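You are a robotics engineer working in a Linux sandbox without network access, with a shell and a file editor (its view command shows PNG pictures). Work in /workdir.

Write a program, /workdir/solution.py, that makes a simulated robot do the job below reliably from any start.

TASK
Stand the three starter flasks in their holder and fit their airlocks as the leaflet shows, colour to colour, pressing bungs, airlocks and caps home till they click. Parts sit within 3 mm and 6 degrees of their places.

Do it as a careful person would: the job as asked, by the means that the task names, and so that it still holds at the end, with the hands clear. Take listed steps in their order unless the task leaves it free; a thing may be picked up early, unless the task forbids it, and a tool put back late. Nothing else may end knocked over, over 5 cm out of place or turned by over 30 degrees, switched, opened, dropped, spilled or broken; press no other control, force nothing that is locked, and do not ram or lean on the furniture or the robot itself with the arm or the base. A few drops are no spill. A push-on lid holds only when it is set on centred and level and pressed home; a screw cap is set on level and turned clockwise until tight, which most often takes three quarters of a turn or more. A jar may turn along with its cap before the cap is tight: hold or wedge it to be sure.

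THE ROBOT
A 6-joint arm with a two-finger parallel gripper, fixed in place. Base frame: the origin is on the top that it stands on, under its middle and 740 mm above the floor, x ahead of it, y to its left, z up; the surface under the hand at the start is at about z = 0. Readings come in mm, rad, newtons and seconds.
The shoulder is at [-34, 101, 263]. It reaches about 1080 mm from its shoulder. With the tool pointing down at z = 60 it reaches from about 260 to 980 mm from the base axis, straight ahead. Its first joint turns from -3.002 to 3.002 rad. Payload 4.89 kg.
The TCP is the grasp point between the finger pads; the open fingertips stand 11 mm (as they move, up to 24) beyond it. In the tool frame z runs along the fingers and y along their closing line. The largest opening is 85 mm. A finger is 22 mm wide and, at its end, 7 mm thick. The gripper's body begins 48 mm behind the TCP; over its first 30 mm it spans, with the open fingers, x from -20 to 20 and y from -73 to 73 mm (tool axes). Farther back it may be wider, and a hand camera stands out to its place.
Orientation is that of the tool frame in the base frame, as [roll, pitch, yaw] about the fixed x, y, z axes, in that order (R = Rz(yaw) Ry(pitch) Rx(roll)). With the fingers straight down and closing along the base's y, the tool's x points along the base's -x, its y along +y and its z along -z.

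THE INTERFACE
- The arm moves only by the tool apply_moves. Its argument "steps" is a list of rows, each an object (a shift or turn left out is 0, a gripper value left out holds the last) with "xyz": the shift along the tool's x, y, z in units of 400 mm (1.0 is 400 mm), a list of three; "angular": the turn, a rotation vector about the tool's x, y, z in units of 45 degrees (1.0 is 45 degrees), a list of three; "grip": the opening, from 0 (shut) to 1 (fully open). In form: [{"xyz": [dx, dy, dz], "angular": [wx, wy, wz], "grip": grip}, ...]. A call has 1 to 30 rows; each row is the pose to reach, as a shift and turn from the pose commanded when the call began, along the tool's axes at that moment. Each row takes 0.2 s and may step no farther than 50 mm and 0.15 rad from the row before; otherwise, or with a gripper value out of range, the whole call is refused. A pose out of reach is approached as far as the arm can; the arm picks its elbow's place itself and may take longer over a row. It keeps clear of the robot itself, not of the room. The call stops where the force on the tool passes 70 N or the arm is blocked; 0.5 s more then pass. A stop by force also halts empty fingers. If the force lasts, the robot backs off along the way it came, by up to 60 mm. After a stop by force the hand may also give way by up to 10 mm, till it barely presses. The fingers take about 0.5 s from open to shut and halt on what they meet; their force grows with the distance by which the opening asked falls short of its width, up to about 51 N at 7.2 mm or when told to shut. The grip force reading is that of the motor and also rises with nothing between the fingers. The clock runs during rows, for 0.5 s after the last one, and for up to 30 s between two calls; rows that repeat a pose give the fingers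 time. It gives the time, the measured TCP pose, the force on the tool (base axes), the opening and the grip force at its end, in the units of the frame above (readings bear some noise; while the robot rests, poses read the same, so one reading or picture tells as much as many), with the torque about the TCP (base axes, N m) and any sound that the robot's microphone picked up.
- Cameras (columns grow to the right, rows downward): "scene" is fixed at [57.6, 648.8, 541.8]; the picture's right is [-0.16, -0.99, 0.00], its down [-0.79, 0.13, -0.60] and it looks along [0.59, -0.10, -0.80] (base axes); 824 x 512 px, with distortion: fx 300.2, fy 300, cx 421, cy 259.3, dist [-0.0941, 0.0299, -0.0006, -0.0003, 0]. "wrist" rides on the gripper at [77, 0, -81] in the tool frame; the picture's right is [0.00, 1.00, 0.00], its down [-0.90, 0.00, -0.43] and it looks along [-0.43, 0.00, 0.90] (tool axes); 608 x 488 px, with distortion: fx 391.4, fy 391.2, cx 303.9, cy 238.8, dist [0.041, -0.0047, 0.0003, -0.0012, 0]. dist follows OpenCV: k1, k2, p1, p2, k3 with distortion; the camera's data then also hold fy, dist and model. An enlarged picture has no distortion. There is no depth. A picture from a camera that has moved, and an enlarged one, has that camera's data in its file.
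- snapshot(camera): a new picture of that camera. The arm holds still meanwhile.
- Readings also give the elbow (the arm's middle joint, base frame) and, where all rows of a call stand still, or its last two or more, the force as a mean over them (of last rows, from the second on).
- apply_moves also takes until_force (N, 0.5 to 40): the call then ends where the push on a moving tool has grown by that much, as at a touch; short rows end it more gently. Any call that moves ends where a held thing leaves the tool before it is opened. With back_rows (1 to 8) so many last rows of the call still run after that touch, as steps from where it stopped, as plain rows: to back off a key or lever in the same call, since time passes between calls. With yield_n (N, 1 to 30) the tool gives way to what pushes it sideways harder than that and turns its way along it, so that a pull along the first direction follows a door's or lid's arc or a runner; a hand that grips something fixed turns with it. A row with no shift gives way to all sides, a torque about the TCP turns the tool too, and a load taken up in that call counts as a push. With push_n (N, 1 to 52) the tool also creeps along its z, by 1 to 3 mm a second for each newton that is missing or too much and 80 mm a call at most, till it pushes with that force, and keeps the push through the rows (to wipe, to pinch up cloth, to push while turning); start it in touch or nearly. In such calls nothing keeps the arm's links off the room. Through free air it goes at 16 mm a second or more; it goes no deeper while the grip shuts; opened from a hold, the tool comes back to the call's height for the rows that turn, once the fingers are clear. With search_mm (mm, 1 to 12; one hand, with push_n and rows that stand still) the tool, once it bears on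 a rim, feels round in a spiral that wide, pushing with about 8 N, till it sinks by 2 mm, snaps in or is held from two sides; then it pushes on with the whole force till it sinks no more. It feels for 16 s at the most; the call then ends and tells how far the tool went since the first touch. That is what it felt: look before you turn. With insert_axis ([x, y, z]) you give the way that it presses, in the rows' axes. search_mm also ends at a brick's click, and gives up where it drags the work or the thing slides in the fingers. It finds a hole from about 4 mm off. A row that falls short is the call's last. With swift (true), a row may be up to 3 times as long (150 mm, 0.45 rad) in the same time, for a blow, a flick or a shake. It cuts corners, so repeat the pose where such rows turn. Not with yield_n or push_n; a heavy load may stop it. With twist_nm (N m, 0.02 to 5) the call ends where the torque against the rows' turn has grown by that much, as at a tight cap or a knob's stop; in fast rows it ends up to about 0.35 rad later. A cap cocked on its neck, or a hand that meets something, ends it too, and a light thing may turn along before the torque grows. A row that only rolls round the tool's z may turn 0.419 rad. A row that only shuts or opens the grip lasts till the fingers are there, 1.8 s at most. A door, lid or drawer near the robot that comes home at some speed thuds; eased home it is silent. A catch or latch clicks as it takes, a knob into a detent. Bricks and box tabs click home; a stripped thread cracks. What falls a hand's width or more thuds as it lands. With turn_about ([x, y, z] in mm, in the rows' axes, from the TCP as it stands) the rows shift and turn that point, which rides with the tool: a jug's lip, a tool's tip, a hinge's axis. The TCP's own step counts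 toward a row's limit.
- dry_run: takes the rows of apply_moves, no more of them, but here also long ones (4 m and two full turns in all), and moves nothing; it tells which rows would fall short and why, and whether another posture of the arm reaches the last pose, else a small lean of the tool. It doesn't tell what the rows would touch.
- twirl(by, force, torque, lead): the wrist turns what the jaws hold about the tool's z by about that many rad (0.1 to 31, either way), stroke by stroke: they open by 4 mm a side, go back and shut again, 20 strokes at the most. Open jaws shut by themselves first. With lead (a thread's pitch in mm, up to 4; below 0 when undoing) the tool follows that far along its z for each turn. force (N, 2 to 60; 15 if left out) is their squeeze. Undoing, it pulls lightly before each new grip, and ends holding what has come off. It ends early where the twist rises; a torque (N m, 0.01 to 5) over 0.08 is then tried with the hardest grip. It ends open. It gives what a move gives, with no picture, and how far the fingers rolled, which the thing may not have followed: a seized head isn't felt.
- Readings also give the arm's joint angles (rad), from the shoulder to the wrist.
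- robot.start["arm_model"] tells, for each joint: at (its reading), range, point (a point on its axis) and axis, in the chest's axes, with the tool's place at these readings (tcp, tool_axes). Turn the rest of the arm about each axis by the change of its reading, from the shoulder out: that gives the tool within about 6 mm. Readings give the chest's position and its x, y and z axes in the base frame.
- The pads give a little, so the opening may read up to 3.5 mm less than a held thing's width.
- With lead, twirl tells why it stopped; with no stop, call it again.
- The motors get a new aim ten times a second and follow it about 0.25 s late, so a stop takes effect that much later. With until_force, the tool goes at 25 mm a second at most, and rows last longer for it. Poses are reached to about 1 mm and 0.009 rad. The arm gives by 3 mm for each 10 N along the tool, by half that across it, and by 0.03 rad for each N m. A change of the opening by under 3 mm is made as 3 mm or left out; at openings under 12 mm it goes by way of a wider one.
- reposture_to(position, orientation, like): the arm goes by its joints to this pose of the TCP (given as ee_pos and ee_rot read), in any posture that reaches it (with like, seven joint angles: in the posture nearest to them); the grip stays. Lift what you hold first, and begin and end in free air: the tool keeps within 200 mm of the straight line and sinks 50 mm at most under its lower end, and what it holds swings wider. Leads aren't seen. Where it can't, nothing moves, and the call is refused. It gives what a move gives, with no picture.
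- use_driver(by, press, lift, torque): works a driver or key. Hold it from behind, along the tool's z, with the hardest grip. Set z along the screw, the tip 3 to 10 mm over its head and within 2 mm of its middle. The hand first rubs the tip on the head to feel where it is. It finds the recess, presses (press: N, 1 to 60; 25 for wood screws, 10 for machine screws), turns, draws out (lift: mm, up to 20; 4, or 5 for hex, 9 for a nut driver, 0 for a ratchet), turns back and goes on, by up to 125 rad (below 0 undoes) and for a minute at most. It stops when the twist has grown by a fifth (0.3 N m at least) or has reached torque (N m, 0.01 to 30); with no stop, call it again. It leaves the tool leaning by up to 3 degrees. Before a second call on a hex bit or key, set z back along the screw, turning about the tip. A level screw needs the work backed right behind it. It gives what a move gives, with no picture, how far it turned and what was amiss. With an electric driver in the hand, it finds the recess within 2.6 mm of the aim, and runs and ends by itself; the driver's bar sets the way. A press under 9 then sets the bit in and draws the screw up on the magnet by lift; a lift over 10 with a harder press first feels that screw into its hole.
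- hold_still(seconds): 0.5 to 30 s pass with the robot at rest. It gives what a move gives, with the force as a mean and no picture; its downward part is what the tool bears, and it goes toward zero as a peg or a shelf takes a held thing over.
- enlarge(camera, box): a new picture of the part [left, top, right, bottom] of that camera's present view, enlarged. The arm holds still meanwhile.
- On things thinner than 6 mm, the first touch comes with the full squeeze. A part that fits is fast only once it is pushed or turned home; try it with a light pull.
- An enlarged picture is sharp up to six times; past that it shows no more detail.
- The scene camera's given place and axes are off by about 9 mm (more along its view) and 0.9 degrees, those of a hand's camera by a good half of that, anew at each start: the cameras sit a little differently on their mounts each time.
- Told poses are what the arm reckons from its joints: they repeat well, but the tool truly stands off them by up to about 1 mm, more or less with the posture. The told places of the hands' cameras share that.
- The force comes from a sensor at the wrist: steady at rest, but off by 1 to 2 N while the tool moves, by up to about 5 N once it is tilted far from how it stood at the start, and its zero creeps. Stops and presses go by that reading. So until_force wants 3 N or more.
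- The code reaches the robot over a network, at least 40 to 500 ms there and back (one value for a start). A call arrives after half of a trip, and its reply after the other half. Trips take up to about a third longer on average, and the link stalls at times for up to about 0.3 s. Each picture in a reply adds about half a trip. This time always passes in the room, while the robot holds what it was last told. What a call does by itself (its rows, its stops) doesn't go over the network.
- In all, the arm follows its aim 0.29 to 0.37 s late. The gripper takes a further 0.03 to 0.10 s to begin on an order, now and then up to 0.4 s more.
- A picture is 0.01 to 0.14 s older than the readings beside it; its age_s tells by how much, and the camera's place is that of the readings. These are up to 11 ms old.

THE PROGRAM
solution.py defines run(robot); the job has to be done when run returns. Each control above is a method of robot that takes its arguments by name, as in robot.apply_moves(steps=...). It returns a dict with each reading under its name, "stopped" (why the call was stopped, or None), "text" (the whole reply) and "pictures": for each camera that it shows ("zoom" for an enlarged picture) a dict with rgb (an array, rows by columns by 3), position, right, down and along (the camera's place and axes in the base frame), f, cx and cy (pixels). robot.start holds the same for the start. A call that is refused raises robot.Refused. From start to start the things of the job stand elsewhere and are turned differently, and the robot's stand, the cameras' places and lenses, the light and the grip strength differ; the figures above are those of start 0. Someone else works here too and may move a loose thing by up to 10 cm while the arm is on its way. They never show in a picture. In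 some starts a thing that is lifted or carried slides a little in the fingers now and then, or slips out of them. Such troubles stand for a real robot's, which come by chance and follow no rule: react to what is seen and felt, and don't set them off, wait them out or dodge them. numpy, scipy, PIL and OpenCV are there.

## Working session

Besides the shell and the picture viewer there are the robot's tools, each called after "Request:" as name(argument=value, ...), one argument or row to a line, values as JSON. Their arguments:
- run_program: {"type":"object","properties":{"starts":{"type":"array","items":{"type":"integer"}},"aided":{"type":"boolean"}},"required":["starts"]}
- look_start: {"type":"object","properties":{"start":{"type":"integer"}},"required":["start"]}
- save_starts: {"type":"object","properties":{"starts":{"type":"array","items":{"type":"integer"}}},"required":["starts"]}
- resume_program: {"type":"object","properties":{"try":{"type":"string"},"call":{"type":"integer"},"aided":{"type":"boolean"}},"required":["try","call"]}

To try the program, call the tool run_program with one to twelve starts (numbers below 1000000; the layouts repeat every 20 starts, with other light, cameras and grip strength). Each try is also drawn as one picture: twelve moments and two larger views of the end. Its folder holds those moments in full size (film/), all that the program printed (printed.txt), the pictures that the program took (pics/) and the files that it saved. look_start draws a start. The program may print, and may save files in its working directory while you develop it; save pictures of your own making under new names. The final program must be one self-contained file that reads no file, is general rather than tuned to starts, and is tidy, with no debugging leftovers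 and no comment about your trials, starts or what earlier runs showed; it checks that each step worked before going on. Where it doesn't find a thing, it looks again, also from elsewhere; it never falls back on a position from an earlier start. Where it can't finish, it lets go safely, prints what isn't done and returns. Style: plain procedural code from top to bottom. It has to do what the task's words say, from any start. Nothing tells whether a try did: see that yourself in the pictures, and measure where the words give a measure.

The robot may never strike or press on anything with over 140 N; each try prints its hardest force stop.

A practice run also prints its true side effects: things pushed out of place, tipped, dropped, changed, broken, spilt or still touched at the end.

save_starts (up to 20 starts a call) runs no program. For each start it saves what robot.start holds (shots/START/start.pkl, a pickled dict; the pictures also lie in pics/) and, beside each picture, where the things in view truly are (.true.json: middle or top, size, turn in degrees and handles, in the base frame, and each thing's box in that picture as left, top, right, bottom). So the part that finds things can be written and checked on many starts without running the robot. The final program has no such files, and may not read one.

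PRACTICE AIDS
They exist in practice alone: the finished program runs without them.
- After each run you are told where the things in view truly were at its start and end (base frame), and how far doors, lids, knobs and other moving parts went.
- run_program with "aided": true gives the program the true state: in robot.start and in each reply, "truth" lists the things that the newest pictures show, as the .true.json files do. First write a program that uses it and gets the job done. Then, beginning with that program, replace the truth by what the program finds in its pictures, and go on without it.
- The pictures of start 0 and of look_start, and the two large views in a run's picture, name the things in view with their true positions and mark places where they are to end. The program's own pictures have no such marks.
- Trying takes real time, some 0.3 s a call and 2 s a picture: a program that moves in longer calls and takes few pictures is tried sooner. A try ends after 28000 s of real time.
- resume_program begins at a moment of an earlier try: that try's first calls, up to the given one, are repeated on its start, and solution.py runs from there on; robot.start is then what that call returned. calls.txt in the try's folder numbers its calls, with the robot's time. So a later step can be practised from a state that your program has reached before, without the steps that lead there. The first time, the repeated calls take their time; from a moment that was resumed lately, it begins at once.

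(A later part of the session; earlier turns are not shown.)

```bash
cd /workdir && cat dev/p3_vision.py
```

```text
# ---------------------------------------------------------------- pictures

# How a face looks. The first four are told by their colour; "glass" may look like anything.
LOOKS = ("red", "yellow", "blue", "grey", "bare", "glass", "hidden")
GREY, BARE, GLASS, HIDDEN = range(3, 7)
TABLE_CHROMA = np.array([0.27, 0.30])


def prepare(raw, on_hand):
    """A picture without distortion, with its camera's data."""
    lens = np.array([[raw["f"], 0, raw["cx"]], [0, raw.get("fy", raw["f"]), raw["cy"]], [0, 0, 1]], float)
    size = raw["rgb"].shape[1::-1]
    u, v = cv2.initUndistortRectifyMap(lens, np.array(raw.get("dist", [0] * 5), float), None, lens, size, cv2.CV_32F)
    left, _, right = np.linalg.svd(np.array([raw["right"], raw["down"], raw["along"]], float))
    axes, place = left @ right, np.array(raw["position"], float)
    tool = axes.T @ S.camera_axes
    return {"rgb": cv2.remap(raw["rgb"].astype(np.float32), u, v, cv2.INTER_CUBIC, None, cv2.BORDER_REPLICATE),
            "outside": (u < 1) | (v < 1) | (u > size[0] - 2) | (v > size[1] - 2),
            "f": lens.diagonal()[:2], "centre": lens[:2, 2], "place": place, "axes": axes,
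            "hand": (place - tool @ S.camera_place, tool, S.width) if on_hand else None}


def chroma(pic):
    rgb = np.log(np.maximum(cv2.GaussianBlur(pic["rgb"], (0, 0), 0.7), 0) + 4)
    return rgb[..., :2] - rgb[..., 1:]


def classify(pic, cast):
    """Add, for each look, a map from 0 to 1 of where the picture shows it."""
    u, v = np.moveaxis(chroma(pic) - cast, -1, 0)
    light = cv2.GaussianBlur(pic["rgb"].max(-1), (0, 0), 0.7)
    lit = (light - 28) / 16
    margins = [np.minimum.reduce([(u - v - 0.3) / 0.2, (u - 0.35) / 0.2, lit]),
               np.minimum.reduce([(v - u - 0.3) / 0.2, (0.33 + 0.06 * v - u) / 0.08, lit]),
               np.minimum.reduce([(-u - v - 0.33) / 0.14, lit]),
               np.minimum.reduce([(0.35 - u - v) / 0.14, (0.11 + u + v) / 0.1, (0.2 - abs(u - v)) / 0.1, (light - 55) / 25])]
    pic["maps"] = np.stack([np.clip(m + 0.5, 0, 1) for m in margins], -1).astype(np.float32)
    pic["light"] = light
    return pic


def take_picture():
    """A new picture from the hand; its camera's pose also tells the tool's pose more finely than the readings."""
    pic = prepare(S.robot.snapshot(camera="wrist")["pictures"]["wrist"], True)
    set_pose(*pic["hand"][:2])
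    return classify(pic, S.cast)


def camera(pic):
    """The place of a picture's camera, and its right, down and along as rows."""
    if pic["hand"] is None:
        return pic["place"], pic["axes"]
    return pic["place"] + S.mount[:3] @ pic["axes"], turn(S.mount[3:]).T @ pic["axes"]


def pixels(pic, seen):
    """Where points that are given in the camera's axes show in the picture."""
    return pic["centre"] + pic["f"] * seen[..., :2] / np.maximum(seen[..., 2:], 8)


def project(pic, points):
    place, axes = camera(pic)
    return pixels(pic, (points - place) @ axes.T)


def at_height(pic, pixel, z):
    """The point at height z that shows at a pixel."""
    place, axes = camera(pic)
    ray = np.r_[(pixel - pic["centre"]) / pic["f"], 1] @ axes
    return place + ray * (z - place[2]) / min(ray[2], -1e-3)


def sample(image, points, outside=0):
    points = points.astype(np.float32)
    return cv2.remap(image, points[..., 0], points[..., 1], cv2.INTER_LINEAR, None, cv2.BORDER_CONSTANT, outside)


def corners(low, high):
    return np.array([(x, y, z) for x in (low[0], high[0]) for y in (low[1], high[1]) for z in (low[2], high[2])], float)


def faces_of(thing):
    """The convex pieces of a thing as (points in its own axes, look)."""
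    key = thing["kind"], thing["colour"]
    if key not in S.faces:
        if thing["kind"] == "holder":
            faces = [(circle(29.4, POCKET_FLOOR + 0.2, 48) + (pocket_x(c), 0, 0), c) for c in COLOURS]
            faces += [(corners((-36, -67, HOLDER_TOP), (36, -49, HOLDER_TOP)) + (pocket_x(c), 0, 0), c) for c in COLOURS]
            faces += [(corners((164, -17, 0), (188, 17, 8)) * (side, 1, 1), "glass") for side in (-1, 1)]
        elif thing["kind"] == "stand":
            faces = [(corners(STAND_SIZE * (-0.5, -0.5, 0), STAND_SIZE * (0.5, 0.5, 1)), "bare")]
        elif thing["kind"] == "leaflet":
            sheet = corners((-LEAFLET_WIDTH / 2, 0, 0), (LEAFLET_WIDTH / 2, 0, LEAFLET_LENGTH))
            faces = [(sheet @ turn([-LEAFLET_LEAN, 0, 0]).T, "grey")]
        else:
            faces = [(np.vstack([circle(r0, h0, 40), circle(r1, h1, 40)]), thing["colour"] if look == "colour" else look)
                     for h0, r0, h1, r1, look in CONES[thing["kind"]]]
        S.faces[key] = [(points, LOOKS.index(look)) for points, look in faces]
    return S.faces[key]


def fill(image, outline, value):
    cv2.fillConvexPoly(image, np.round(np.clip(outline, -2e4, 2e4) * 16).astype(np.int32), value, cv2.LINE_8, 4)


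def hull_order(points):
    return cv2.convexHull(points.astype(np.float32), returnPoints=False)[:, 0]


def hand_mask(pic):
    """Where a picture shows nothing, or the robot's own fingers."""
    mask = pic["outside"].astype(np.uint8)
    if pic["hand"] is not None:
        p, R, width = pic["hand"]
        y, z, slack = width / 2, fingertip(width), S.mount_slack
        pad = np.vstack([corners((-11 - slack, y - slack, z - 39), (11 + slack, y + 7 + slack, z + slack / 2)),
                         corners((-8 - slack, y, z - 39), (8 + slack, y + 14 + slack, z - 10))])
        link = np.vstack([corners((-12 - slack, y + 4, z - 42), (12 + slack, y + 15 + slack, z - 34)),
                          corners((-15 - slack, y + 10, z - 58), (15 + slack, y + 30 + slack, z - 46)),
                          corners((-19 - slack, y / 2 + 4, -56), (19 + slack, y / 2 + 20, -50))])
        for piece in (pad, link):
            for side in (-1, 1):
                outline = project(pic, p + (piece * (1, side, 1)) @ R.T)
                fill(mask, outline[hull_order(outline)], 1)
    return mask > 0


def outlines(pic, things):
    """The things' faces in a picture, farthest first, as (thing, look, outline in pixels, outline in space)."""
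    place, axes = camera(pic)
    size = np.array(pic["outside"].shape[::-1])
    found = []
    for thing in things:
        squash = min(S.width / 39, 1) if thing is S.held and thing["kind"] == "bung" else 1
        for points, look in faces_of(thing):
            points = to_world(thing, points * (1, squash, 1))
            seen = (points - place) @ axes.T
            flat = pixels(pic, seen)
            if seen[:, 2].max() > 20 and np.all(flat.max(0) > 0) and np.all(flat.min(0) < size):
                order = hull_order(flat)
                depth = np.linalg.norm(points.mean(0) - place) + 1e4 * (thing["kind"] not in CONES)
                found.append((depth, thing, look, flat[order], points[order]))
    return [face[1:] for face in sorted(found, key=lambda face: -face[0])]


def draw(pic, things):
    """The picture as it is expected: the number of the face at each pixel, the faces, and each number's look."""
    faces = outlines(pic, things)
    numbers = np.zeros(pic["outside"].shape, np.uint8)
    for number, (_, _, outline, _) in enumerate(faces, 1):
        fill(numbers, outline, number)
    numbers[hand_mask(pic)] = len(faces) + 1
    return numbers, faces, np.array([BARE] + [face[1] for face in faces] + [HIDDEN])


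# ---------------------------------------------------------------- measuring by edges

def find_edges(pic, drawing, things, reach):
    """Points on the things' expected edges, the edges' normals, and how far out along these they really show."""
    numbers, faces, looks = drawing
    ours = np.array([False] + [any(face[0] is thing for thing in things) for face in faces] + [False])

    def number_at(points):
        return cv2.remap(numbers, points[None].astype(np.float32), None, cv2.INTER_NEAREST, None,
                         cv2.BORDER_CONSTANT, len(faces) + 1)[0]

    found = []
    for number in np.flatnonzero(ours):
        _, look, outline, points = faces[number - 1]
        sides = np.roll(outline, -1, 0) - outline
        ends = np.cumsum(np.linalg.norm(sides, axis=1))
        if ends[-1] < 8:
            continue
        steps = np.arange(0.5, ends[-1], max(2.5, ends[-1] / 150))
        side = np.searchsorted(ends, steps)
        share = (ends[side] - steps) / np.linalg.norm(sides[side], axis=1)
        points = share[:, None] * points[side] + (1 - share[:, None]) * np.roll(points, -1, 0)[side]
        flat, normal = project(pic, points), unit(sides[side] @ [[0, -1], [1, 0]])
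        beyond = number_at(flat + 2.2 * normal)
        keep = (number_at(flat - 0.8 * normal) == number) & (looks[beyond] != look)
        keep &= (look < BARE) | (ours[beyond] & (looks[beyond] < BARE))
        for distance in (2.2, 3 + reach, -3 - reach):
            keep &= looks[number_at(flat + distance * normal)] != HIDDEN
        found.append((points[keep], normal[keep], np.full(keep.sum(), look), looks[beyond][keep]))
    if sum(len(face[0]) for face in found) < 6:
        return np.zeros((0, 3)), np.zeros((0, 2)), np.zeros(0)
    points, normal, inner, outer = (np.concatenate(column) for column in zip(*found))

    sign = (inner[:, None] == np.arange(4)).astype(float) - (outer[:, None] == np.arange(4))
    return locate_edges(pic, pic["maps"], sign, points, normal, reach)


def finger_edges(pic, reach):
    """The same for the far sides and the ends of the finger pads."""
    p, R, width = pic["hand"]
    y, z = width / 2, fingertip(width)
    points, normals = [], []
    for side in (-1, 1):
        middle = project(pic, p + R @ (0, side * y, z - 15))
        for a, b in (((-11, side * y, z - 30), (-11, side * y, z - 7)), ((-5, side * y, z), (5, side * y, z))):
            points.append(p + np.linspace(a, b, 10) @ R.T)
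            first, last = project(pic, points[-1][[0, -1]])
            normal = unit((last - first) @ [[0, -1], [1, 0]])
            normals += [normal * np.sign(normal @ (first - middle))] * 10
    dark = np.clip(3 - 4 * pic["light"] / np.median(pic["light"]), 0, 1)
    return locate_edges(pic, dark, np.ones((40, 1)), np.vstack(points), np.array(normals), reach)


def locate_edges(pic, maps, sign, points, normal, reach):
    """Search along each normal for the step down in a signed sum of maps."""
    flat = project(pic, points)
    along = np.arange(-reach - 3, reach + 3.1, 0.5)
    profile = sample(maps, flat[:, None] + along[:, None] * normal[:, None]).reshape(len(flat), len(along), -1)
    total = np.cumsum(np.sum(profile * sign[:, None], -1), 1)
    step = (2 * total[:, 6:-6] - total[:, :-12] - total[:, 12:]) / 6
    best = np.argmax(step * (1 - 0.3 * (along[6:-6] / reach) ** 2), 1)
    offset = along[6:-6][best] + 0.25

    # The edge lies where the colour is half way between those on its two sides.
    rgb = sample(pic["rgb"], flat[:, None] + (offset[:, None] + np.arange(-3, 3.1, 0.5))[..., None] * normal[:, None])
    inside, outside = rgb[:, :3].mean(1, keepdims=True), rgb[:, -3:].mean(1, keepdims=True)
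    mix = np.sum((rgb - outside) * (inside - outside), -1) / (np.sum((inside - outside) ** 2, -1) + 1)
    fine = 0.5 * np.clip(mix[:, 2:-2], -0.2, 1.2).sum(1) - 2.25
    keep = step[np.arange(len(best)), best] > 0.35
    return points[keep], normal[keep], (offset + np.clip(fine, -1.5, 1.5))[keep]


def freedom(things, pivot, frame, shifts, turns):
    """Things that move as one: by about these shifts along a frame's axes, and these turns about them at a pivot."""
    return {"things": things, "pivot": np.array(pivot, float), "frame": frame,
            "spread": np.r_[np.broadcast_to(shifts, 3), np.broadcast_to(turns, 3)] + 1e-6}


def adjust(pics, groups, reaches=(10, 5, 3, 2), calibrate=False):
    """Move the groups, and the camera on its mount if asked, till their edges fit; gives each one's fitting points."""
    spread = np.concatenate([group["spread"] for group in groups] + [calibrate * np.repeat([5, 0.012], 3) + 1e-6])
    moved = np.r_[np.zeros(6 * len(groups)), calibrate * S.mount]
    others = [thing for thing in known_things() if not any(thing is t for g in groups for t in g["things"])]
    fitting = np.zeros(len(groups), int)
    for reach in reaches:
        rows, offsets, weights, owners = [], [], [], []
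        for pic in pics:
            place, axes = camera(pic)
            drawing = draw(pic, others + [thing for group in groups for thing in group["things"]])
            edges = [find_edges(pic, drawing, group["things"], reach) for group in groups]
            for i, (points, normal, offset) in enumerate(edges + ([finger_edges(pic, 2 * reach)] if calibrate else [])):
                seen = (points - place) @ axes.T
                normal = normal * pic["f"] / seen[:, 2:]
                slope = np.c_[normal, -np.sum(normal * seen[:, :2], 1) / seen[:, 2]]
                row = np.zeros((len(points), len(spread)))
                if i < len(groups):
                    lever, frame = points - groups[i]["pivot"], groups[i]["frame"]
                    row[:, 6 * i:6 * i + 6] = np.c_[slope @ axes @ frame, np.cross(lever, slope @ axes) @ frame]
                row[:, -6:] = -np.c_[slope, np.cross(seen, slope)]
                rows.append(row * spread)
                offsets.append(offset)
                weights.append(np.full(len(points), 4 / (1 + len(points) / 40)))
                owners.append(np.full(len(points), i))
        rows, offsets, weights, owners = (np.concatenate(column) for column in (rows, offsets, weights, owners))
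        misfit = 0 * offsets
        for tolerance in np.geomspace(reach, max(0.7, reach / 5), 6):
            weighted = rows.T * weights / (1 + (misfit / tolerance) ** 2) ** 2
            step = np.linalg.solve(weighted @ rows + np.eye(len(spread)), weighted @ offsets - moved / spread)
            misfit = offsets - rows @ step
        step *= spread
        moved += step
        for i, group in enumerate(groups):
            shift, twist = group["frame"] @ step[6 * i:6 * i + 3], turn(group["frame"] @ step[6 * i + 3:6 * i + 6])
            for thing in group["things"]:
                thing["o"] = group["pivot"] + shift + twist @ (thing["o"] - group["pivot"])
                thing["R"] = twist @ thing["R"]
            group["pivot"] = group["pivot"] + shift
            fitting[i] = np.sum(abs(misfit[owners == i]) < 1.2)
        if calibrate:
            S.mount = moved[-6:].copy()
    return fitting


# ---------------------------------------------------------------- finding things

def top_view(pics, images, grid):
    """The mean of the pictures' images at the points of a grid in space; 0 where none of them sees."""
    total, count = 0, 0
    for pic, image in zip(pics, images):
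        flat = project(pic, grid)
        seen = 1 - sample(hand_mask(pic).astype(np.float32), flat, 1)[..., None]
        total, count = total + seen * sample(image, flat).reshape(*grid.shape[:2], -1), count + seen
    return (total / np.maximum(count, 1)).astype(np.float32)


def best_match(view, grid, pattern, radius, yaws):
    """The place and turn at which a pattern fits all layers of a top view best, and how well."""
    cell = np.linalg.norm(grid[1, 0] - grid[0, 0])
    x, y = np.mgrid[-int(radius / cell):int(radius / cell) + 1, -int(radius / cell):int(radius / cell) + 1] * cell
    best = (-np.inf,)
    for yaw in yaws:
        weights = pattern(x * np.cos(yaw) + y * np.sin(yaw), y * np.cos(yaw) - x * np.sin(yaw))
        fits = [cv2.filter2D(view[..., i], -1, w.astype(np.float32), borderType=cv2.BORDER_CONSTANT)
                for i, w in enumerate(weights)]
        fit = np.prod(np.maximum(fits, 0.02), 0) ** (1 / len(fits))
        if fit.max() > best[0]:
            best = fit.max(), grid[np.unravel_index(fit.argmax(), fit.shape)] * (1, 1, 0), yaw
    return best


def share(region):
    return region / max(region.sum(), 1)


def holder_pattern(x, y):
    weights = []
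    for colour in COLOURS:
        radius, along = np.hypot(x - pocket_x(colour), y), abs(x - pocket_x(colour))
        label = (along < 36) & (abs(y + 58) < 9)
        around = ((radius > 35) & (radius < 44)) | ((along < 50) & (abs(y + 79) < 6)) | ((abs(along - 50) < 7) & (abs(y + 58) < 9))
        weights.append((share(radius < 29) + share(label) - 2 * share(around)) / 2)
    return weights


def grid_of(low, high, z, cell):
    x, y = np.mgrid[low[0]:high[0]:cell, low[1]:high[1]:cell]
    return np.stack([x, y, 0 * x + z], -1)


def find_holder(pics, low=(-500, -1100), high=(1150, 1100), cell=6.0):
    grid = grid_of(low, high, 13, cell)
    tints = [np.clip(chroma(pic) @ [[1, -1.6, -0.9], [-1, 1, -0.9]] + (0, 0.1, 0), 0, 1) for pic in pics]
    view = top_view(pics, [tint.astype(np.float32) for tint in tints], grid)
    fit, place, yaw = best_match(view, grid, holder_pattern, 180, np.radians(np.arange(0, 360, 3)))
    return fit, new_thing("holder", None, place, turn(yaw * UP))


def stand_pattern(x, y):
    holes = [np.hypot(x - place, y) for place in (-66, 0, 66)]
    body, around = (abs(x) < 90) & (abs(y) < 26), (abs(x) < 105) & (abs(y) < 41)
    return [share((r > 8) & (r < 14)) - share(r < 4.5) for r in holes] + [2 * share(body) - 2 * share(around & ~body)]


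def leaflet_pattern(x, y):
    sheet = (abs(x) < LEAFLET_WIDTH / 2) & (y > 0) & (y < 45)
    before = (abs(x) < LEAFLET_WIDTH / 2) & (y < 0) & (y > -25)
    beside = (abs(abs(x) - LEAFLET_WIDTH / 2 - 20) < 20) & (y > 0) & (y < 45)
    return [share(sheet) - 0.7 * share(before) - 0.3 * share(beside)]


def find_fixtures(pics):
    """Find the leaflet and the airlock stand, which the hand has to keep clear of."""
    yaw = np.arctan2(S.holder["R"][1, 0], S.holder["R"][0, 0])
    wood = [np.clip(np.log((pic["light"] + 1) / cv2.blur(pic["light"] + 1, (99, 99))), -0.7, 0.3)
            * (1 - pic["maps"].max(-1)) for pic in pics]
    searches = [("leaflet", 3, 5.0, [pic["maps"][..., GREY] for pic in pics], leaflet_pattern, 260, range(-30, 31, 2)),
                ("stand", STAND_SIZE[2], 2.5, [np.dstack([light] * 4) for light in wood], stand_pattern, 115, range(-90, 90, 3))]
    S.fixtures = []
    for kind, z, cell, images, pattern, radius, turns in searches:
        grid = to_world(S.holder, grid_of(*WORK_AREA, z, cell))
        fit, place, angle = best_match(top_view(pics, images, grid), grid, pattern, radius, np.radians(turns))
        if fit > 0.2:
            S.fixtures.append(new_thing(kind, None, place, turn((yaw + angle) * UP)))
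            if kind == "leaflet":
                adjust(pics, [on_table(S.fixtures[-1])], (14, 8, 4))


def on_table(thing, shift=12):
    return freedom([thing], thing["o"], np.eye(3), (shift, shift, 0), (0, 0, 0.1 * (thing["kind"] not in CONES)))


def at_rest(thing):
    """The ways in which a loose part may stand off its present pose."""
    axis = axis_of(thing)
    if abs(axis[2]) > 0.95 and thing["kind"] == "airlock":
        return freedom([thing], middle_of(thing), np.eye(3), (12, 12, 3), (0.08, 0.08, 0))
    if abs(axis[2]) > 0.95:
        return on_table(thing)
    along = unit(axis * (1, 1, 0))
    tipped = thing["kind"] == "airlock" and not thing.get("flat")
    return freedom([thing], middle_of(thing), np.stack([along, np.cross(UP, along), UP], 1),
                   (12, 12, 6 * tipped), (0, 0.25 * tipped, 0.25))


def backdrop(pic, thing):
    """For each look: where a picture speaks for or against a thing, where else it shows the look, and what is open."""
    numbers, faces, looks = draw(pic, [other for other in known_things() if other is not thing])
    covering = np.array([False] + [face[0]["kind"] in CONES for face in faces] + [True])[numbers]
    layers = {}
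    for look in {look for _, look in faces_of(thing) if look < BARE}:
        taken = cv2.dilate((covering | (looks[numbers] == look) | (looks[numbers] == GLASS)).astype(np.uint8),
                           np.ones((3, 3))) > 0
        shown = pic["maps"][..., look]
        lettering = cv2.dilate(pic["maps"][..., GREY], np.ones((2, 2))) if thing["kind"] == "flask" else 0
        against = np.where(covering, 0, np.maximum(1 - shown - lettering, 0))
        layers[look] = np.dstack([np.where(taken, 0, shown), against]).astype(np.float32)
    return layers


def match(pic, layers, thing, search):
    """How like a thing the picture is at the best shift within a search range, how much of it shows, and that shift."""
    faces = outlines(pic, [thing])
    if not faces:
        return 0, 0, np.zeros(2)
    every = np.vstack([face[2] for face in faces])
    low, high = np.floor(every.min(0)) - 10, np.ceil(every.max(0)) + 10
    if max(high - low) > 700:
        return 0, 0, np.zeros(2)
    expected = np.full((high - low).astype(int)[::-1], BARE, np.uint8)
    for _, look, outline, _ in faces:
        fill(expected, outline - low, look)
    move = np.array([[1, 0, search - low[0]], [0, 1, search - low[1]]], float)
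    fits, amounts = [], []
    for look, layer in layers.items():
        region = (expected == look).astype(np.uint8)
        rim = (cv2.dilate(region, np.ones((9, 9))) > cv2.dilate(region, np.ones((3, 3)))) & (expected != GLASS)
        patch = cv2.warpAffine(layer, move, tuple((high - low).astype(int) + 2 * search), flags=cv2.INTER_NEAREST)
        pro, contra, stray = (cv2.matchTemplate(patch[..., i], share(part).astype(np.float32), cv2.TM_CCORR)
                              for i, part in ((0, region), (1, region), (0, rim)))
        amounts.append(pro + contra)
        fits.append((pro - contra) / np.maximum(pro + contra, 0.4) - stray)
    fit = np.mean(fits, 0)
    at = np.unravel_index(fit.argmax(), fit.shape)
    return fit[at], np.mean(amounts, 0)[at], np.array(at[::-1]) - search


def hole_mismatch(pic, thing):
    """1 where a bung's top shows no hole or a cap's top shows one, else 0."""
    top = length_of(thing)
    if thing["kind"] not in ("bung", "cap") or angle_between(camera(pic)[0] - thing["o"], axis_of(thing)) > 0.9:
        return 0
    inner, outer = (sample(pic["light"], project(pic, to_world(thing, circle(r, top - 1, 12)))[None]) for r in (2.5, 12))
    return float((np.percentile(inner, 30) < 0.72 * np.median(outer)) != (thing["kind"] == "bung"))


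def likeness(pics, thing, backdrops=None):
    """How like a thing at its pose the pictures are, from -1 to 1, and how many full views of it they amount to."""
    total, amount = 0, 0
    for pic, layers in zip(pics, backdrops or [backdrop(pic, thing) for pic in pics]):
        fit, shown, _ = match(pic, layers, thing, 2)
        total, amount = total + shown * (fit - 0.5 * hole_mismatch(pic, thing)), amount + shown
    return total / max(amount, 0.3), amount


def resting_poses(kind, place, fallen):
    """The ways in which a part may rest near a place: (its axis, the height of its lower end's middle)."""
    grounds = [0, POCKET_FLOOR + 2, HOLDER_TOP] if distance_to(S.holder, place * (1, 1, 0)) < 25 else [0]
    rises, height = {"flask": (-0.18, 43.6), "bung": (0.33, 11.3), "airlock": (0, 17), "bell": (0, 11), "cap": (0, 20.2)}[kind]
    lying = [(np.cos(rises) * level(yaw) + np.sin(rises) * UP, height) for yaw in np.arange(24) * np.pi / 12]
    if kind == "airlock":
        poses = lying + [(-UP, 94)] * fallen
        if any(thing["kind"] == "stand" and distance_to(thing, place) < 25 for thing in S.fixtures):
            poses.append((UP, 8))
    else:
        poses = [(UP, 0)] + (lying + [(-UP, 32)] * (kind == "bung")) * fallen
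    return [(axis, z + ground) for axis, z in poses for ground in (grounds if fallen or kind == "airlock" else [0])]


def find_part(pics, thing, near=None, fallen=False):
    """Look for a part in the pictures, everywhere or near a place; True if it was found, and then it has its pose."""
    kind = thing["kind"]
    mark = {"flask": 69, "bung": 24, "airlock": 42, "bell": 24, "cap": 8}[kind]  # the height of its coloured middle
    look = GREY if kind == "bell" else LOOKS.index(thing["colour"])
    backdrops = [backdrop(pic, thing) for pic in pics]
    guesses = []
    for pic, layers in zip(pics, backdrops):
        blobs = cv2.morphologyEx((layers[look][..., 0] > 0.5).astype(np.uint8), cv2.MORPH_OPEN, np.ones((2, 2)))
        _, _, stats, centres = cv2.connectedComponentsWithStats(cv2.dilate(blobs, np.ones((3, 3))))
        for (_, _, width, height, area), centre in zip(stats[1:], centres[1:]):
            place = at_height(pic, centre, mark if kind == "flask" else 20)
            scale = pic["f"][0] / np.linalg.norm(place - camera(pic)[0])
            bench = to_local(S.holder, place)[:2]
            if not 120 < area / scale ** 2 < 15000 or np.any(bench < WORK_AREA[0]) or np.any(bench > WORK_AREA[1]):
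                continue
            if near is not None and np.linalg.norm((place - near)[:2]) > 190:
                continue
            found = []
            for axis, z in resting_poses(kind, place, fallen):
                guess = dict(thing, R=align(UP, axis), flat=False)
                guess["o"] = at_height(pic, centre, z + mark * axis[2]) - mark * axis
                search = int(max(width, height) / 2 + (20 if kind == "flask" else 4) * scale)
                fit, _, shift = match(pic, layers, guess, min(search, 90))
                guess["o"] = at_height(pic, centre + shift, z + mark * axis[2]) - mark * axis
                found.append((fit - 0.5 * hole_mismatch(pic, guess), guess))
            guesses += [g for g in sorted(found, key=lambda g: -g[0])[:3] if g[0] > 0.05]
    guesses = [guess for _, guess in sorted(guesses, key=lambda g: -g[0])[:24]]
    guesses.sort(key=lambda guess: -weigh(*likeness(pics, guess, backdrops)))
    best, before = (0.25, None), dict(thing)
    for guess in guesses[:3]:
        thing.update(guess)
        adjust(pics, [at_rest(thing)], (8, 4, 2))
        best = max(best, (weigh(*likeness(pics, thing, backdrops)), dict(thing)), key=lambda b: b[0])
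    thing.update(best[1] or before)
    if best[1] is not None:
        thing["state"] = "loose"
        level_out(pics, thing)
    return best[1] is not None


def weigh(fit, amount):
    return fit * amount / (amount + 0.3)


def level_out(pics, thing):
    """An airlock that all but lies flat on the table does lie flat."""
    if thing["kind"] == "airlock" and abs(axis_of(thing)[2]) < 0.1 and on_axis(thing, 64)[2] < 19.5:
        middle, axis = on_axis(thing, 64), unit(axis_of(thing) * (1, 1, 0))
        thing.update(o=np.r_[middle[:2], 17] - 64 * axis, R=align(UP, axis), flat=True)
        adjust(pics, [at_rest(thing)], (3, 2))
```

```bash
cd /workdir && cat dev/p4_plan.py
```

```text
# ---------------------------------------------------------------- planning

STEPS = ("flask", "bung", "airlock", "bell", "cap")
WIDTHS = {"flask": 35.0, "bung": 38.0, "airlock": 33.5, "bell": 21.5, "cap": 41.0}
SEATS = {"flask": 0.0, "bung": 120.0, "airlock": 124.0, "bell": 158.0, "cap": 209.0}  # over the flask's bottom
# Ways to hold a part: (the lowest height that the fingertips reach, how far they reach past its axis,
# the hand's leans from that axis in degrees, a drawback).
HOLDS = {
    "flask": [(113, 14, (0, 15, 30, 45), 0), (113, 7, (45, 53, 60), 10)],
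    "bung": [(22, 0, (0, 12, 24, 36), 0), (22, 5, (50, 65, 80), 20)],
    "airlock": [(52, 9, (45, 60, 75, 90), 0), (66, 9, (45, 60, 75, 90), 8), (38, 9, (60, 75, 90), 8),
                (76, 0, (0, 20), 0), (44, 9, (105, 120, 135), 20), (58, 4, (60, 75, 90, 105, 120), 25)],
    "bell": [(33, 0, (0, 12, 24, 36), 0), (33, 5, (50, 65), 20)],
    "cap": [(1.5, 0, (0, 12, 24, 36), 0), (1.5, 5, (50, 65), 20)],
}
# The flasks are a tight fit. In the middle pocket one comes to rest leaning: (shift, turn) in the holder's axes.
POCKET_FIT = {"red": ((-0.4, -0.3, 0), (0, 0, 0)), "yellow": ((-1.5, -1.4, 2.8), (-0.057, 0.061, 0)),
              "blue": ((0, 0, 0), (0, 0, 0))}
STAND_OFF, HOVER = 70.0, 46.0


def part_named(kind, colour):
    return next(part for part in S.parts if (part["kind"], part["colour"]) == (kind, colour))


def column(colour):
    return [thing for thing in known_things() if thing["colour"] == colour and thing["state"] == "fitted"]


def seat_of(part):
    """The part as it is to end: in or on its flask once that stands, and else where that flask is to stand."""
    base = part_named("flask", part["colour"])
    if base["state"] != "fitted":
        shift, twist = POCKET_FIT[part["colour"]]
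        base = {"o": to_world(S.holder, np.add(shift, (pocket_x(part["colour"]), 0, POCKET_FLOOR))),
                "R": S.holder["R"] @ turn(twist)}
    return dict(part, o=on_axis(base, SEATS[part["kind"]]), R=base["R"], state="fitted")


def release_pose(grasp, goal):
    """Where a part is let go. The fingers don't fit into an airlock, so a bell sinks the rest of its way alone."""
    if goal["kind"] == "bell" and goal["state"] == "fitted":
        rim = SEATS["airlock"] + CONES["airlock"][-1][2] - SEATS["bell"]
        return dict(goal, o=on_axis(goal, rim + 2 - grasp["lowest"]))
    return goal


def grasps_for(part, holds):
    """The part's pose in the tool's axes, for each way to hold it."""
    kind = part["kind"]
    grasps = []
    for lowest, past, leans, drawback in holds:
        for lean in np.radians(np.union1d(leans, np.negative(leans))):
            R = turn([0, np.pi + lean, 0])
            x = 6 * np.sign(lean) * (past < 7)
            height = lowest + past * abs(np.cos(lean)) + (11 - abs(x)) * abs(np.sin(lean))
            grip = np.array([x, 0, fingertip(WIDTHS[kind]) - past])
            cost = drawback + (0 if kind == "airlock" else 15 * abs(lean))
            grasps.append(dict(part, o=grip - height * R[:, 2], R=R, lowest=lowest, height=height, cost=cost))
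    return sorted(grasps, key=lambda grasp: grasp["cost"])


def hand_pose(pose, grasp, spins=0.0):
    """The tool's pose that brings a grasped part to a pose, turned about its own axis by each of the spins."""
    R = pose["R"] @ turn(np.multiply.outer(spins, UP)) @ grasp["R"].T
    return pose["o"] - R @ grasp["o"], R


def crowding(p, R, opening, held, touching, least):
    """For rows of tool poses: a cost that grows near things and near the joints' limits; infinite if too near."""
    q = joints_for(p, R)
    cost, valid = np.full(len(q), np.inf), in_range(q)
    if valid.any():
        q = q[valid]
        fingers, rest = clearance(q, opening, held, touching)
        cramp = np.maximum(0.25 - np.minimum(q - JOINT_LOW, JOINT_HIGH - q), 0).sum(1)
        cost[valid] = np.where((fingers < least) | (rest < 7), np.inf,
                               3 * np.maximum(least + 6 - fingers, 0) + np.maximum(28 - rest, 0) + 60 * cramp)
    return cost


def plan_reach(part, pose, grasp):
    """The best way for the hand to be at a part's pose: free to come or go empty, and free to go or come loaded."""
    fitted = pose["state"] == "fitted"
    touching = [part] + (column(part["colour"]) if fitted else [])
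    supports = touching + [S.holder] + [thing for thing in S.fixtures if thing["kind"] == "stand"]
    out = axis_of(pose) if fitted or axis_of(pose)[2] > 0.95 else UP
    width, spins = WIDTHS[part["kind"]], np.arange(48) * np.pi / 24
    p, R = hand_pose(pose, grasp, spins)
    cost = 8 * angle_between(R[..., 2], -UP) + crowding(p, R, width, None, touching, 2)
    for height in (HOVER, HOVER / 2, 8):
        live = np.isfinite(cost)
        if not live.any():
            return None
        cost[live] += crowding(p[live] + height * out, R[live], width, grasp, supports, -2) / 3
    live = np.isfinite(cost)
    p, R, spins, cost = p[live], R[live], spins[live], cost[live]
    best = None
    for spare, rise, drawback in ((18, 0, 0), (18, 1, 4), (9, 0, 14), (9, 1, 18)):
        if len(p) and (best is None or best["cost"] > cost.min() + drawback):
            away = STAND_OFF * unit(rise * UP - R[..., 2])
            total = cost + drawback + np.max([crowding(p + share * away, R, width + spare, None, touching, 2)
                                              for share in (0, 0.15, 0.35, 0.6, 1)], 0)
            detours = np.linalg.norm((joints_for(p, R) - joints_for(S.aim_p, S.aim_R)) * JOINT_LEVER, axis=1)
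            i = np.argmin(total + detours / 250)
            if total[i] < (np.inf if best is None else best["cost"]):
                best = {"cost": total[i], "spin": spins[i], "away": away[i], "out": out, "opening": width + spare}
    return best


def plan_move(part, goals):
    """The best (grasp, way to pick the part up, goal) for taking it to one of the goals, or None."""
    best, least = None, np.inf
    for grasp in grasps_for(part, HOLDS[part["kind"]]):
        pick = plan_reach(part, part, grasp) if grasp["cost"] < least else None
        for goal in goals:
            if pick is not None and grasp["cost"] + pick["cost"] < least:
                place = plan_reach(part, release_pose(grasp, goal), grasp)
                if place is not None and grasp["cost"] + pick["cost"] + place["cost"] < least:
                    best, least = (grasp, pick, goal), grasp["cost"] + pick["cost"] + place["cost"]
    return best


def free_spots(part):
    """Poses on the bare table at which a part is easy to take and out of the way."""
    grid = to_world(S.holder, grid_of((-420, -290), (400, 300), 0, 20.0)).reshape(-1, 3)
    others = [thing for thing in known_things() if thing is not part] + [seat_of(f) for f in S.parts if f["kind"] == "flask"]
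    room = np.min([distance_to(thing, grid + z * UP) for thing in others for z in (10, 100)], 0)
    reach = np.linalg.norm(grid[:, :2], axis=1)
    cost = (4 * np.maximum(110 - room, 0) + 2 * np.maximum(abs(reach - 560) - 120, 0)
            + 0.1 * np.linalg.norm(grid - part["o"], axis=1))
    spots = []
    for _ in range(3):
        place = grid[cost.argmin()]
        cost[np.linalg.norm(grid - place, axis=1) < 90] = np.inf
        if part["kind"] == "airlock":
            axis = -unit(place)
            spots.append(dict(part, o=place + 17 * UP - 52 * axis, R=align(UP, axis), state="loose", flat=True))
        else:
            spots.append(dict(part, o=place, R=np.eye(3), state="loose"))
    return spots


def is_in_the_way(part):
    """Whether a loose part lies where a flask is to stand, or would be hard to take once the flasks stand there."""
    points = to_world(part, skin(part))
    flasks = [other for other in S.parts if other["kind"] == "flask" and other["state"] != "fitted" and other is not part]
    if not flasks or distance_to(S.holder, points).min() > 45:
        return False
    if any(distance_to(seat_of(flask), points).min() < 8 for flask in flasks):
        return True
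    earlier = [other for other in S.parts if STEPS.index(other["kind"]) < STEPS.index(part["kind"])]
    present = [dict(other) for other in earlier]
    for other in earlier:
        other.update(seat_of(other))
    plan = plan_move(part, [seat_of(part)])
    for other, state in zip(earlier, present):
        other.update(state)
    return bool(earlier) and (plan is None or plan[0]["cost"] + plan[1]["cost"] > 45)
```

```bash
cd /workdir && cat dev/p5_job.py
```

```text
# ---------------------------------------------------------------- looking about

# Places on the bench, in the holder's axes, whose views together cover it.
BENCH_VIEWS = ((-240, -130), (30, -140), (300, -130), (300, 210), (30, 130), (-240, 210))
SEEN = 0.3  # the least likeness of a part that is where it is thought to be


def view(target, distance, earlier=()):
    """A list with a picture of a place, taken from another side than the earlier ones; empty if there is no way."""
    try:
        travel(*viewpoint(target, distance, [unit(camera(pic)[0] - target) for pic in earlier]))
    except Trouble:
        return []
    return [take_picture()]


def view_bench(earlier=()):
    places = [to_world(S.holder, (x, y, 0)) for x, y in BENCH_VIEWS]
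    pics = []
    while places:
        nearest = int(np.argmin([np.linalg.norm(place - S.p) for place in places]))
        pics += view(places.pop(nearest), 480, earlier)
    return pics


def locate_holder():
    """Find the holder in the fixed camera's picture, or else by turning the hand, and then from close by."""
    fit, S.holder = find_holder([prepare(S.robot.start["pictures"]["scene"], False)])
    slide(np.r_[S.p[:2], max(S.p[2], 360)], step=ROW_MM)
    pics = []
    for attempt in range(4):
        if fit > 0.1:
            pics += view(S.holder["o"], 480, pics)
        else:
            slide(S.aim_p, turn((1.4, -2.8, -1.4, 2.8)[attempt] * UP) @ S.aim_R)
            pics.append(take_picture())
        fit, S.holder = find_holder(pics or [take_picture()], cell=5.0)
        if fit > 0.25:
            adjust(pics, [on_table(S.holder, 20)], (14, 8, 4))
            return pics
        fit = 0
    raise Trouble("the holder was not found")


def survey():
    """Find the holder, the parts and the fixtures, and how the camera sits on the hand."""
    close = locate_holder()
    S.keep_out = BENCH_GEAR + UNSEEN
    wide = view_bench()
    for _ in range(2):
        close += view(S.holder["o"], 340, close)
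    pics = wide + close
    table = top_view(pics, [chroma(pic) for pic in pics], to_world(S.holder, grid_of((-380, -300), (400, 180), 0, 10.0)))
    S.cast = np.median(table.reshape(-1, 2), 0) - TABLE_CHROMA
    for pic in pics:
        classify(pic, S.cast)
    adjust(pics, [on_table(S.holder)], (14, 10, 6, 3, 2), calibrate=True)
    S.mount_slack = 2.0
    find_fixtures(pics)
    S.parts = [dict(new_thing(kind, colour, S.holder["o"], np.eye(3)), state="lost", failures=0)
               for kind in ("flask", "bung", "cap", "airlock", "bell") for colour in COLOURS]
    found = [part for part in S.parts if find_part(pics, part)]
    adjust(pics, [on_table(S.holder)] + [at_rest(part) for part in found], (4, 3, 2), calibrate=True)
    if len(found) < len(S.parts):
        pics += view_bench(wide)
        for part in S.parts:
            if part["state"] == "lost":
                find_part(pics, part)
    S.keep_out = BENCH_GEAR


def search(part, fallen=True):
    """Look for a part round the place where it was, and then all over the bench."""
    last, part["state"] = middle_of(part) * (1, 1, 0), "lost"
    pics = []
    for distance in (400, 340, 440):
        pics += view(last, distance, pics)
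        if len(pics) > 1 and find_part(pics, part, last, fallen):
            return
    if not find_part(view_bench(pics) + pics, part, None, True):
        raise Trouble("it was not found")


def look_again(part):
    """Measure a loose part in a new picture; gives how far it was from where it was thought to be."""
    pics, before = [take_picture()], dict(part)
    adjust(pics, [at_rest(part)], (12, 6, 3, 2))
    if weigh(*likeness(pics, part)) < SEEN:
        part.update(before)
        if not find_part(pics, part, middle_of(part)):
            search(part, False)
            return np.inf
    return max(np.linalg.norm(on_axis(part, h) - on_axis(before, h)) for h in (0, length_of(part)))


def column_freedom(colour):
    parts = column(colour)
    return freedom(parts, parts[0]["o"], np.eye(3), (1.0, 1.0, 0.25), (0.03, 0.03, 0))


def look_at_load(part, goal):
    """Measure in one picture how the held part sits in the fingers and where the things stand that it goes into."""
    pics = [take_picture()]
    groups = [freedom([part], on_axis(part, S.grasp["height"]), S.R, (3, 0.5, 3), (0.02, 0.12, 0.02))]
    if goal["state"] == "fitted" and part["kind"] != "flask":
        groups.append(column_freedom(part["colour"]))
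    adjust(pics, groups, (16, 8, 4, 2))
    S.grasp.update(o=(part["o"] - S.p) @ S.R, R=S.R.T @ part["R"])


# ---------------------------------------------------------------- handling

GIVE = np.array([0.2, 0.2, 0.4])  # mm for each N, along the tool's axes
ENTRY = {"flask": 16.0, "bung": 20.0, "airlock": 28.0, "bell": 31.0, "cap": 9.0}  # how far a part goes into or over its seat
PRESS = {"flask": 20.0, "bung": 62.0, "airlock": 62.0, "cap": 62.0}


def fills_hand(part):
    return -12 < S.width - WIDTHS[part["kind"]] < 5


def check_hold():
    if not fills_hand(S.held):
        raise Trouble("it slipped from the fingers")


def back_off():
    """Leave the close quarters that the hand has gone into."""
    way, S.way_out = S.way_out, None
    if way is not None:
        slide(S.aim_p + way, step=17)


def pick_up(part, goals):
    """Take a part in a grasp that suits one of the goals; gives that goal."""
    for _ in range(6):
        plan = plan_move(part, goals)
        if plan is None:
            raise Trouble("there is no room to take it")
        grasp, pick, goal = plan
        p, R = hand_pose(part, grasp, pick["spin"])
        S.opening = pick["opening"]
        travel(p + pick["away"], R)
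        if look_again(part) < 5:
            break
    else:
        raise Trouble("it is not where it was seen")
    p, R = hand_pose(part, grasp, pick["spin"])
    steer(p + 0.5 * pick["away"], R, step=18)
    S.way_out = pick["away"]
    if not steer(p, R, until_force=8):
        raise Trouble("the fingers met something")
    set_opening(0)
    if not fills_hand(part):
        set_opening(pick["opening"])
        raise Trouble("the fingers did not take it")
    S.held, S.grasp, S.way_out, part["state"] = part, grasp, HOVER * pick["out"], "held"
    back_off()
    check_hold()
    return goal


def bring(pose, *heights, **options):
    """Take the held part straight to one height over a pose after the other, with the least turn of the hand."""
    R = align(axis_of(S.held), axis_of(pose)) @ S.R
    out = axis_of(pose) if pose["state"] == "fitted" else UP
    poses = [(S.aim_p, S.aim_R)]
    for height in heights:
        p = pose["o"] + height * out - R @ S.grasp["o"]
        poses += straight(*poses[-1], p + S.aim_p - S.p, R @ S.R.T @ S.aim_R, 20)
    return send(poses[1:], **options)


def carry(part, goal):
    """Bring the held part over its goal, true to it by sight; gives the pose at which to let go, and the way off."""
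    for attempt in range(4):
        pose = release_pose(S.grasp, seat_of(part) if goal["state"] == "fitted" else goal)
        place = plan_reach(part, pose, S.grasp)
        if place is None:
            raise Trouble("there is no room to put it down")
        p, R = hand_pose(pose, S.grasp, place["spin"])
        travel(p + HOVER * place["out"], R)
        check_hold()
        before = part["o"]
        look_at_load(part, goal)
        if np.linalg.norm(part["o"] - before) < 5:
            break
    S.way_out = HOVER * place["out"]
    return release_pose(S.grasp, seat_of(part) if goal["state"] == "fitted" else goal), place


def height_over(pose):
    return (S.held["o"] - pose["o"]) @ axis_of(pose)


def push_with(force, axis, rest):
    """Shift the aim so that the tool bears this force along an axis, and none across it."""
    return slide(S.aim_p + S.R @ (GIVE * ((S.force - rest - force * axis) @ S.R)))


def press(most, axis, rest):
    """Press along an axis, harder step by step, till it clicks or the force is reached; then ease off."""
    for force in np.linspace(0, most, round(most / 8) + 1)[1:]:
        if S.clicked or not push_with(force, axis, rest):
            break
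    push_with(1, axis, rest)


def feel_in(part, seat):
    """Lower the held part into its seat. Where it meets the rim, try the likeliest spot that is left."""
    entry = ENTRY[part["kind"]]
    spots = grid_of((-4.5, -4.5), (4.6, 4.6), 0, 0.3).reshape(-1, 3)
    chances = np.exp(-np.linalg.norm(spots, axis=1) / 1.2)
    nearby = np.exp(-(np.linalg.norm(spots[:, None] - spots, axis=-1) / 0.9) ** 4)
    for _ in range(25):
        spot = dict(seat, o=to_world(seat, spots[np.argmax(nearby @ chances)]))
        bring(spot, height_over(seat) + 1.5, height_over(seat) + 1, -6, until_force=5)
        check_hold()
        if S.clicked or height_over(seat) < entry - 3:
            return
        if height_over(seat) > entry + 5:
            break
        chances *= 1 - 0.9 * nearby[np.linalg.norm(spots - to_local(seat, part["o"]), axis=1).argmin()]
    raise Trouble("it did not go in")


def let_go(place):
    """Open the fingers and draw back."""
    S.held["state"] = "loose"
    S.held = S.grasp = None
    set_opening(place["opening"])
    S.way_out = place["away"]
    back_off()


def check_column(part):
    """See that a part stands where it belongs, on a flask that stands in its pocket."""
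    part["state"] = "fitted"
    pics, parts = [take_picture()], column(part["colour"])
    adjust(pics, [column_freedom(part["colour"])], (10, 5, 3, 2))
    off = to_local(S.holder, parts[0]["o"]) - (pocket_x(part["colour"]), 0, POCKET_FLOOR)
    fit, amount = likeness(pics, parts[-1])
    if part["kind"] == "flask" and (np.linalg.norm(off) > 5 or angle_between(axis_of(part), UP) > 0.1):
        part["state"] = "loose"
        raise Trouble("it does not stand well in its pocket")
    if amount > 0.3 and fit < 0:
        part["state"] = "loose"
        raise Trouble("it is not to be seen in its place")


def fit(part):
    """Take a part to its seat, press it home and check it."""
    kind = part["kind"]
    if S.held is None:
        pick_up(part, [seat_of(part)])
    seat, place = carry(part, seat_of(part))
    bring(seat, ENTRY[kind] + 5)
    rest, S.clicked = S.force, False
    if kind == "bell":
        bring(seat, ENTRY[kind] + 4, 0, until_force=4)
    elif kind == "flask":
        bring(seat, ENTRY[kind] + 4, -6, until_force=5)
    else:
        feel_in(part, seat)
    if kind != "bell":
        press(PRESS[kind], axis_of(seat), rest)
    check_hold()
    if kind in ("flask", "bell") and height_over(seat) > 3:
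        raise Trouble("it did not go in")
    let_go(place)
    if kind != "flask":
        part.update(seat_of(part), state="seated")
    if kind in ("flask", "bell") or S.clicked:
        check_column(part)


def press_down(part):
    """Press a part that rests on its seat home with the fingertips."""
    seat = seat_of(part)
    pushes = grasps_for(part, [(length_of(part), 0, (0, 12, 24, 36, 48), 0)])
    ways = [(push, way) for push in pushes if (way := plan_reach(part, seat, push))]
    if not ways:
        raise Trouble("there is no room to press it")
    push, way = min(ways, key=lambda pair: pair[0]["cost"] + pair[1]["cost"])
    p, R = hand_pose(seat, push, way["spin"])
    S.opening = 25.0
    travel(p + HOVER * axis_of(seat), R)
    rest, S.clicked, S.way_out = S.force, False, way["away"]
    steer(p - 5 * axis_of(seat), R, until_force=5)
    press(PRESS[part["kind"]], axis_of(seat), rest)
    slide(S.aim_p + 6 * axis_of(seat))
    back_off()
    if not S.clicked:
        raise Trouble("it did not click")
    part.update(seat)
    check_column(part)


def move_aside(part):
    """Put a part down on a free spot of the table."""
    spots = free_spots(part)
    if S.held is None:
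        spots = [pick_up(part, spots)]
    spot, place = carry(part, next((spot for spot in spots if plan_reach(part, spot, S.grasp)), spots[0]))
    bring(spot, 12)
    bring(spot, -6, until_force=4)
    check_hold()
    let_go(place)
    part.update(spot)
    look_again(part)


def make_room(part):
    """Move a part aside, or else the nearest loose one that can be taken."""
    loose = [other for other in S.parts if other["state"] == "loose"]
    for other in sorted(loose, key=lambda other: distance_to(part, to_world(other, skin(other))).min())[:4]:
        if plan_move(other, free_spots(other)) is not None:
            return move_aside(other)
    raise Trouble("there is no room to take it")


def recover(part):
    """After a step has failed, get the hand clear; a part that it doesn't hold has to be looked for anew."""
    if S.held is not None and not fills_hand(S.held):
        part, S.held, S.grasp = S.held, None, None
        S.way_out = 40 * UP
    back_off()
    if S.held is None and part["state"] not in ("seated", "fitted"):
        part["state"] = "lost"


# ---------------------------------------------------------------- the job

TRIES = 6


def begin(robot):
    S.robot, S.held, S.grasp, S.way_out, S.clicked, S.opening = robot, None, None, None, False, 85.0
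    S.fixtures, S.parts, S.faces = [], [], {}
    S.keep_out = BENCH_GEAR + UNSEEN + [((-2000, WALL - 60, 0), (2000, WALL, 2000))]
    S.mount, S.mount_slack, S.cast = np.zeros(6), 7.0, np.zeros(2)
    S.random = np.random.default_rng(0)
    note(robot.start)
    S.aim_p, S.aim_R = S.p, S.R
    wrist = robot.start["pictures"]["wrist"]
    S.camera_place = (np.array(wrist["position"]) - S.p) @ S.R
    S.camera_axes = turn(turn_vector(np.array([wrist["right"], wrist["down"], wrist["along"]]) @ S.R))


def given_up(part):
    """Whether this part, or one that goes under it, has failed too often."""
    return any(other["colour"] == part["colour"] and other["state"] != "fitted" and other["failures"] >= TRIES
               and STEPS.index(other["kind"]) <= STEPS.index(part["kind"]) for other in S.parts)


def next_part():
    """The part to fit next: of the first step that isn't done, the one whose seat is farthest off."""
    for kind in STEPS:
        waiting = [part for part in S.parts if part["kind"] == kind and part["state"] != "fitted" and not given_up(part)]
        if waiting:
            return max(waiting, key=lambda part: (part["state"] in ("held", "seated"), np.linalg.norm(seat_of(part)["o"][:2])))
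    return None


def work():
    """Fit one part after the other, and deal with whatever comes between."""
    for _ in range(100):
        part = next_part()
        if part is None and S.held is None or S.held is not None and S.held["failures"] > TRIES + 2:
            return
        lost = [other for other in S.parts if other["state"] == "lost" and not given_up(other)]
        blocking = [other for other in S.parts if other["state"] == "loose" and other["failures"] < TRIES
                    and is_in_the_way(other)]
        if S.held is not None:
            part, action = S.held, fit if S.held is part and not blocking and part["failures"] % 2 else move_aside
        elif lost:
            part, action = lost[0], search
        elif part["state"] == "seated":
            action = press_down
        elif blocking:
            part, action = blocking[0], make_room
        else:
            action = make_room if plan_move(part, [seat_of(part)]) is None else fit
        try:
            action(part)
        except Trouble as trouble:
            print(f"{name_of(part)}: {trouble}")
            part["failures"] += 1
            recover(part)


def finish():
    """Set down whatever is still held, take the hand clear and look the work over."""
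    if S.held is not None:
        slide(S.aim_p - (S.held["o"][2] + 40) * UP, until_force=4)
        let_go({"opening": 70, "away": -STAND_OFF * S.R[:, 2]})
    pics = view(on_axis(S.holder, 150), 430)
    if not pics:
        slide(S.aim_p + 100 * UP)
    for colour in COLOURS:
        if pics and column(colour):
            adjust(pics, [column_freedom(colour)], (6, 3, 2))
    for part in [part for colour in COLOURS for part in column(colour)]:
        like, amount = likeness(pics, part)
        if amount > 0.3 and like < 0:
            part["state"] = "lost"


def run(robot):
    begin(robot)
    try:
        survey()
        work()
        finish()
    except Trouble as trouble:
        print(f"Stopped: {trouble}.")
    left = [f"{colour} {kind}" for kind in STEPS for colour in COLOURS
            if not S.parts or part_named(kind, colour)["state"] != "fitted"]
    print("Not done: " + ", ".join(left) if left else "All three flasks stand in the holder with their airlocks fitted.")
```

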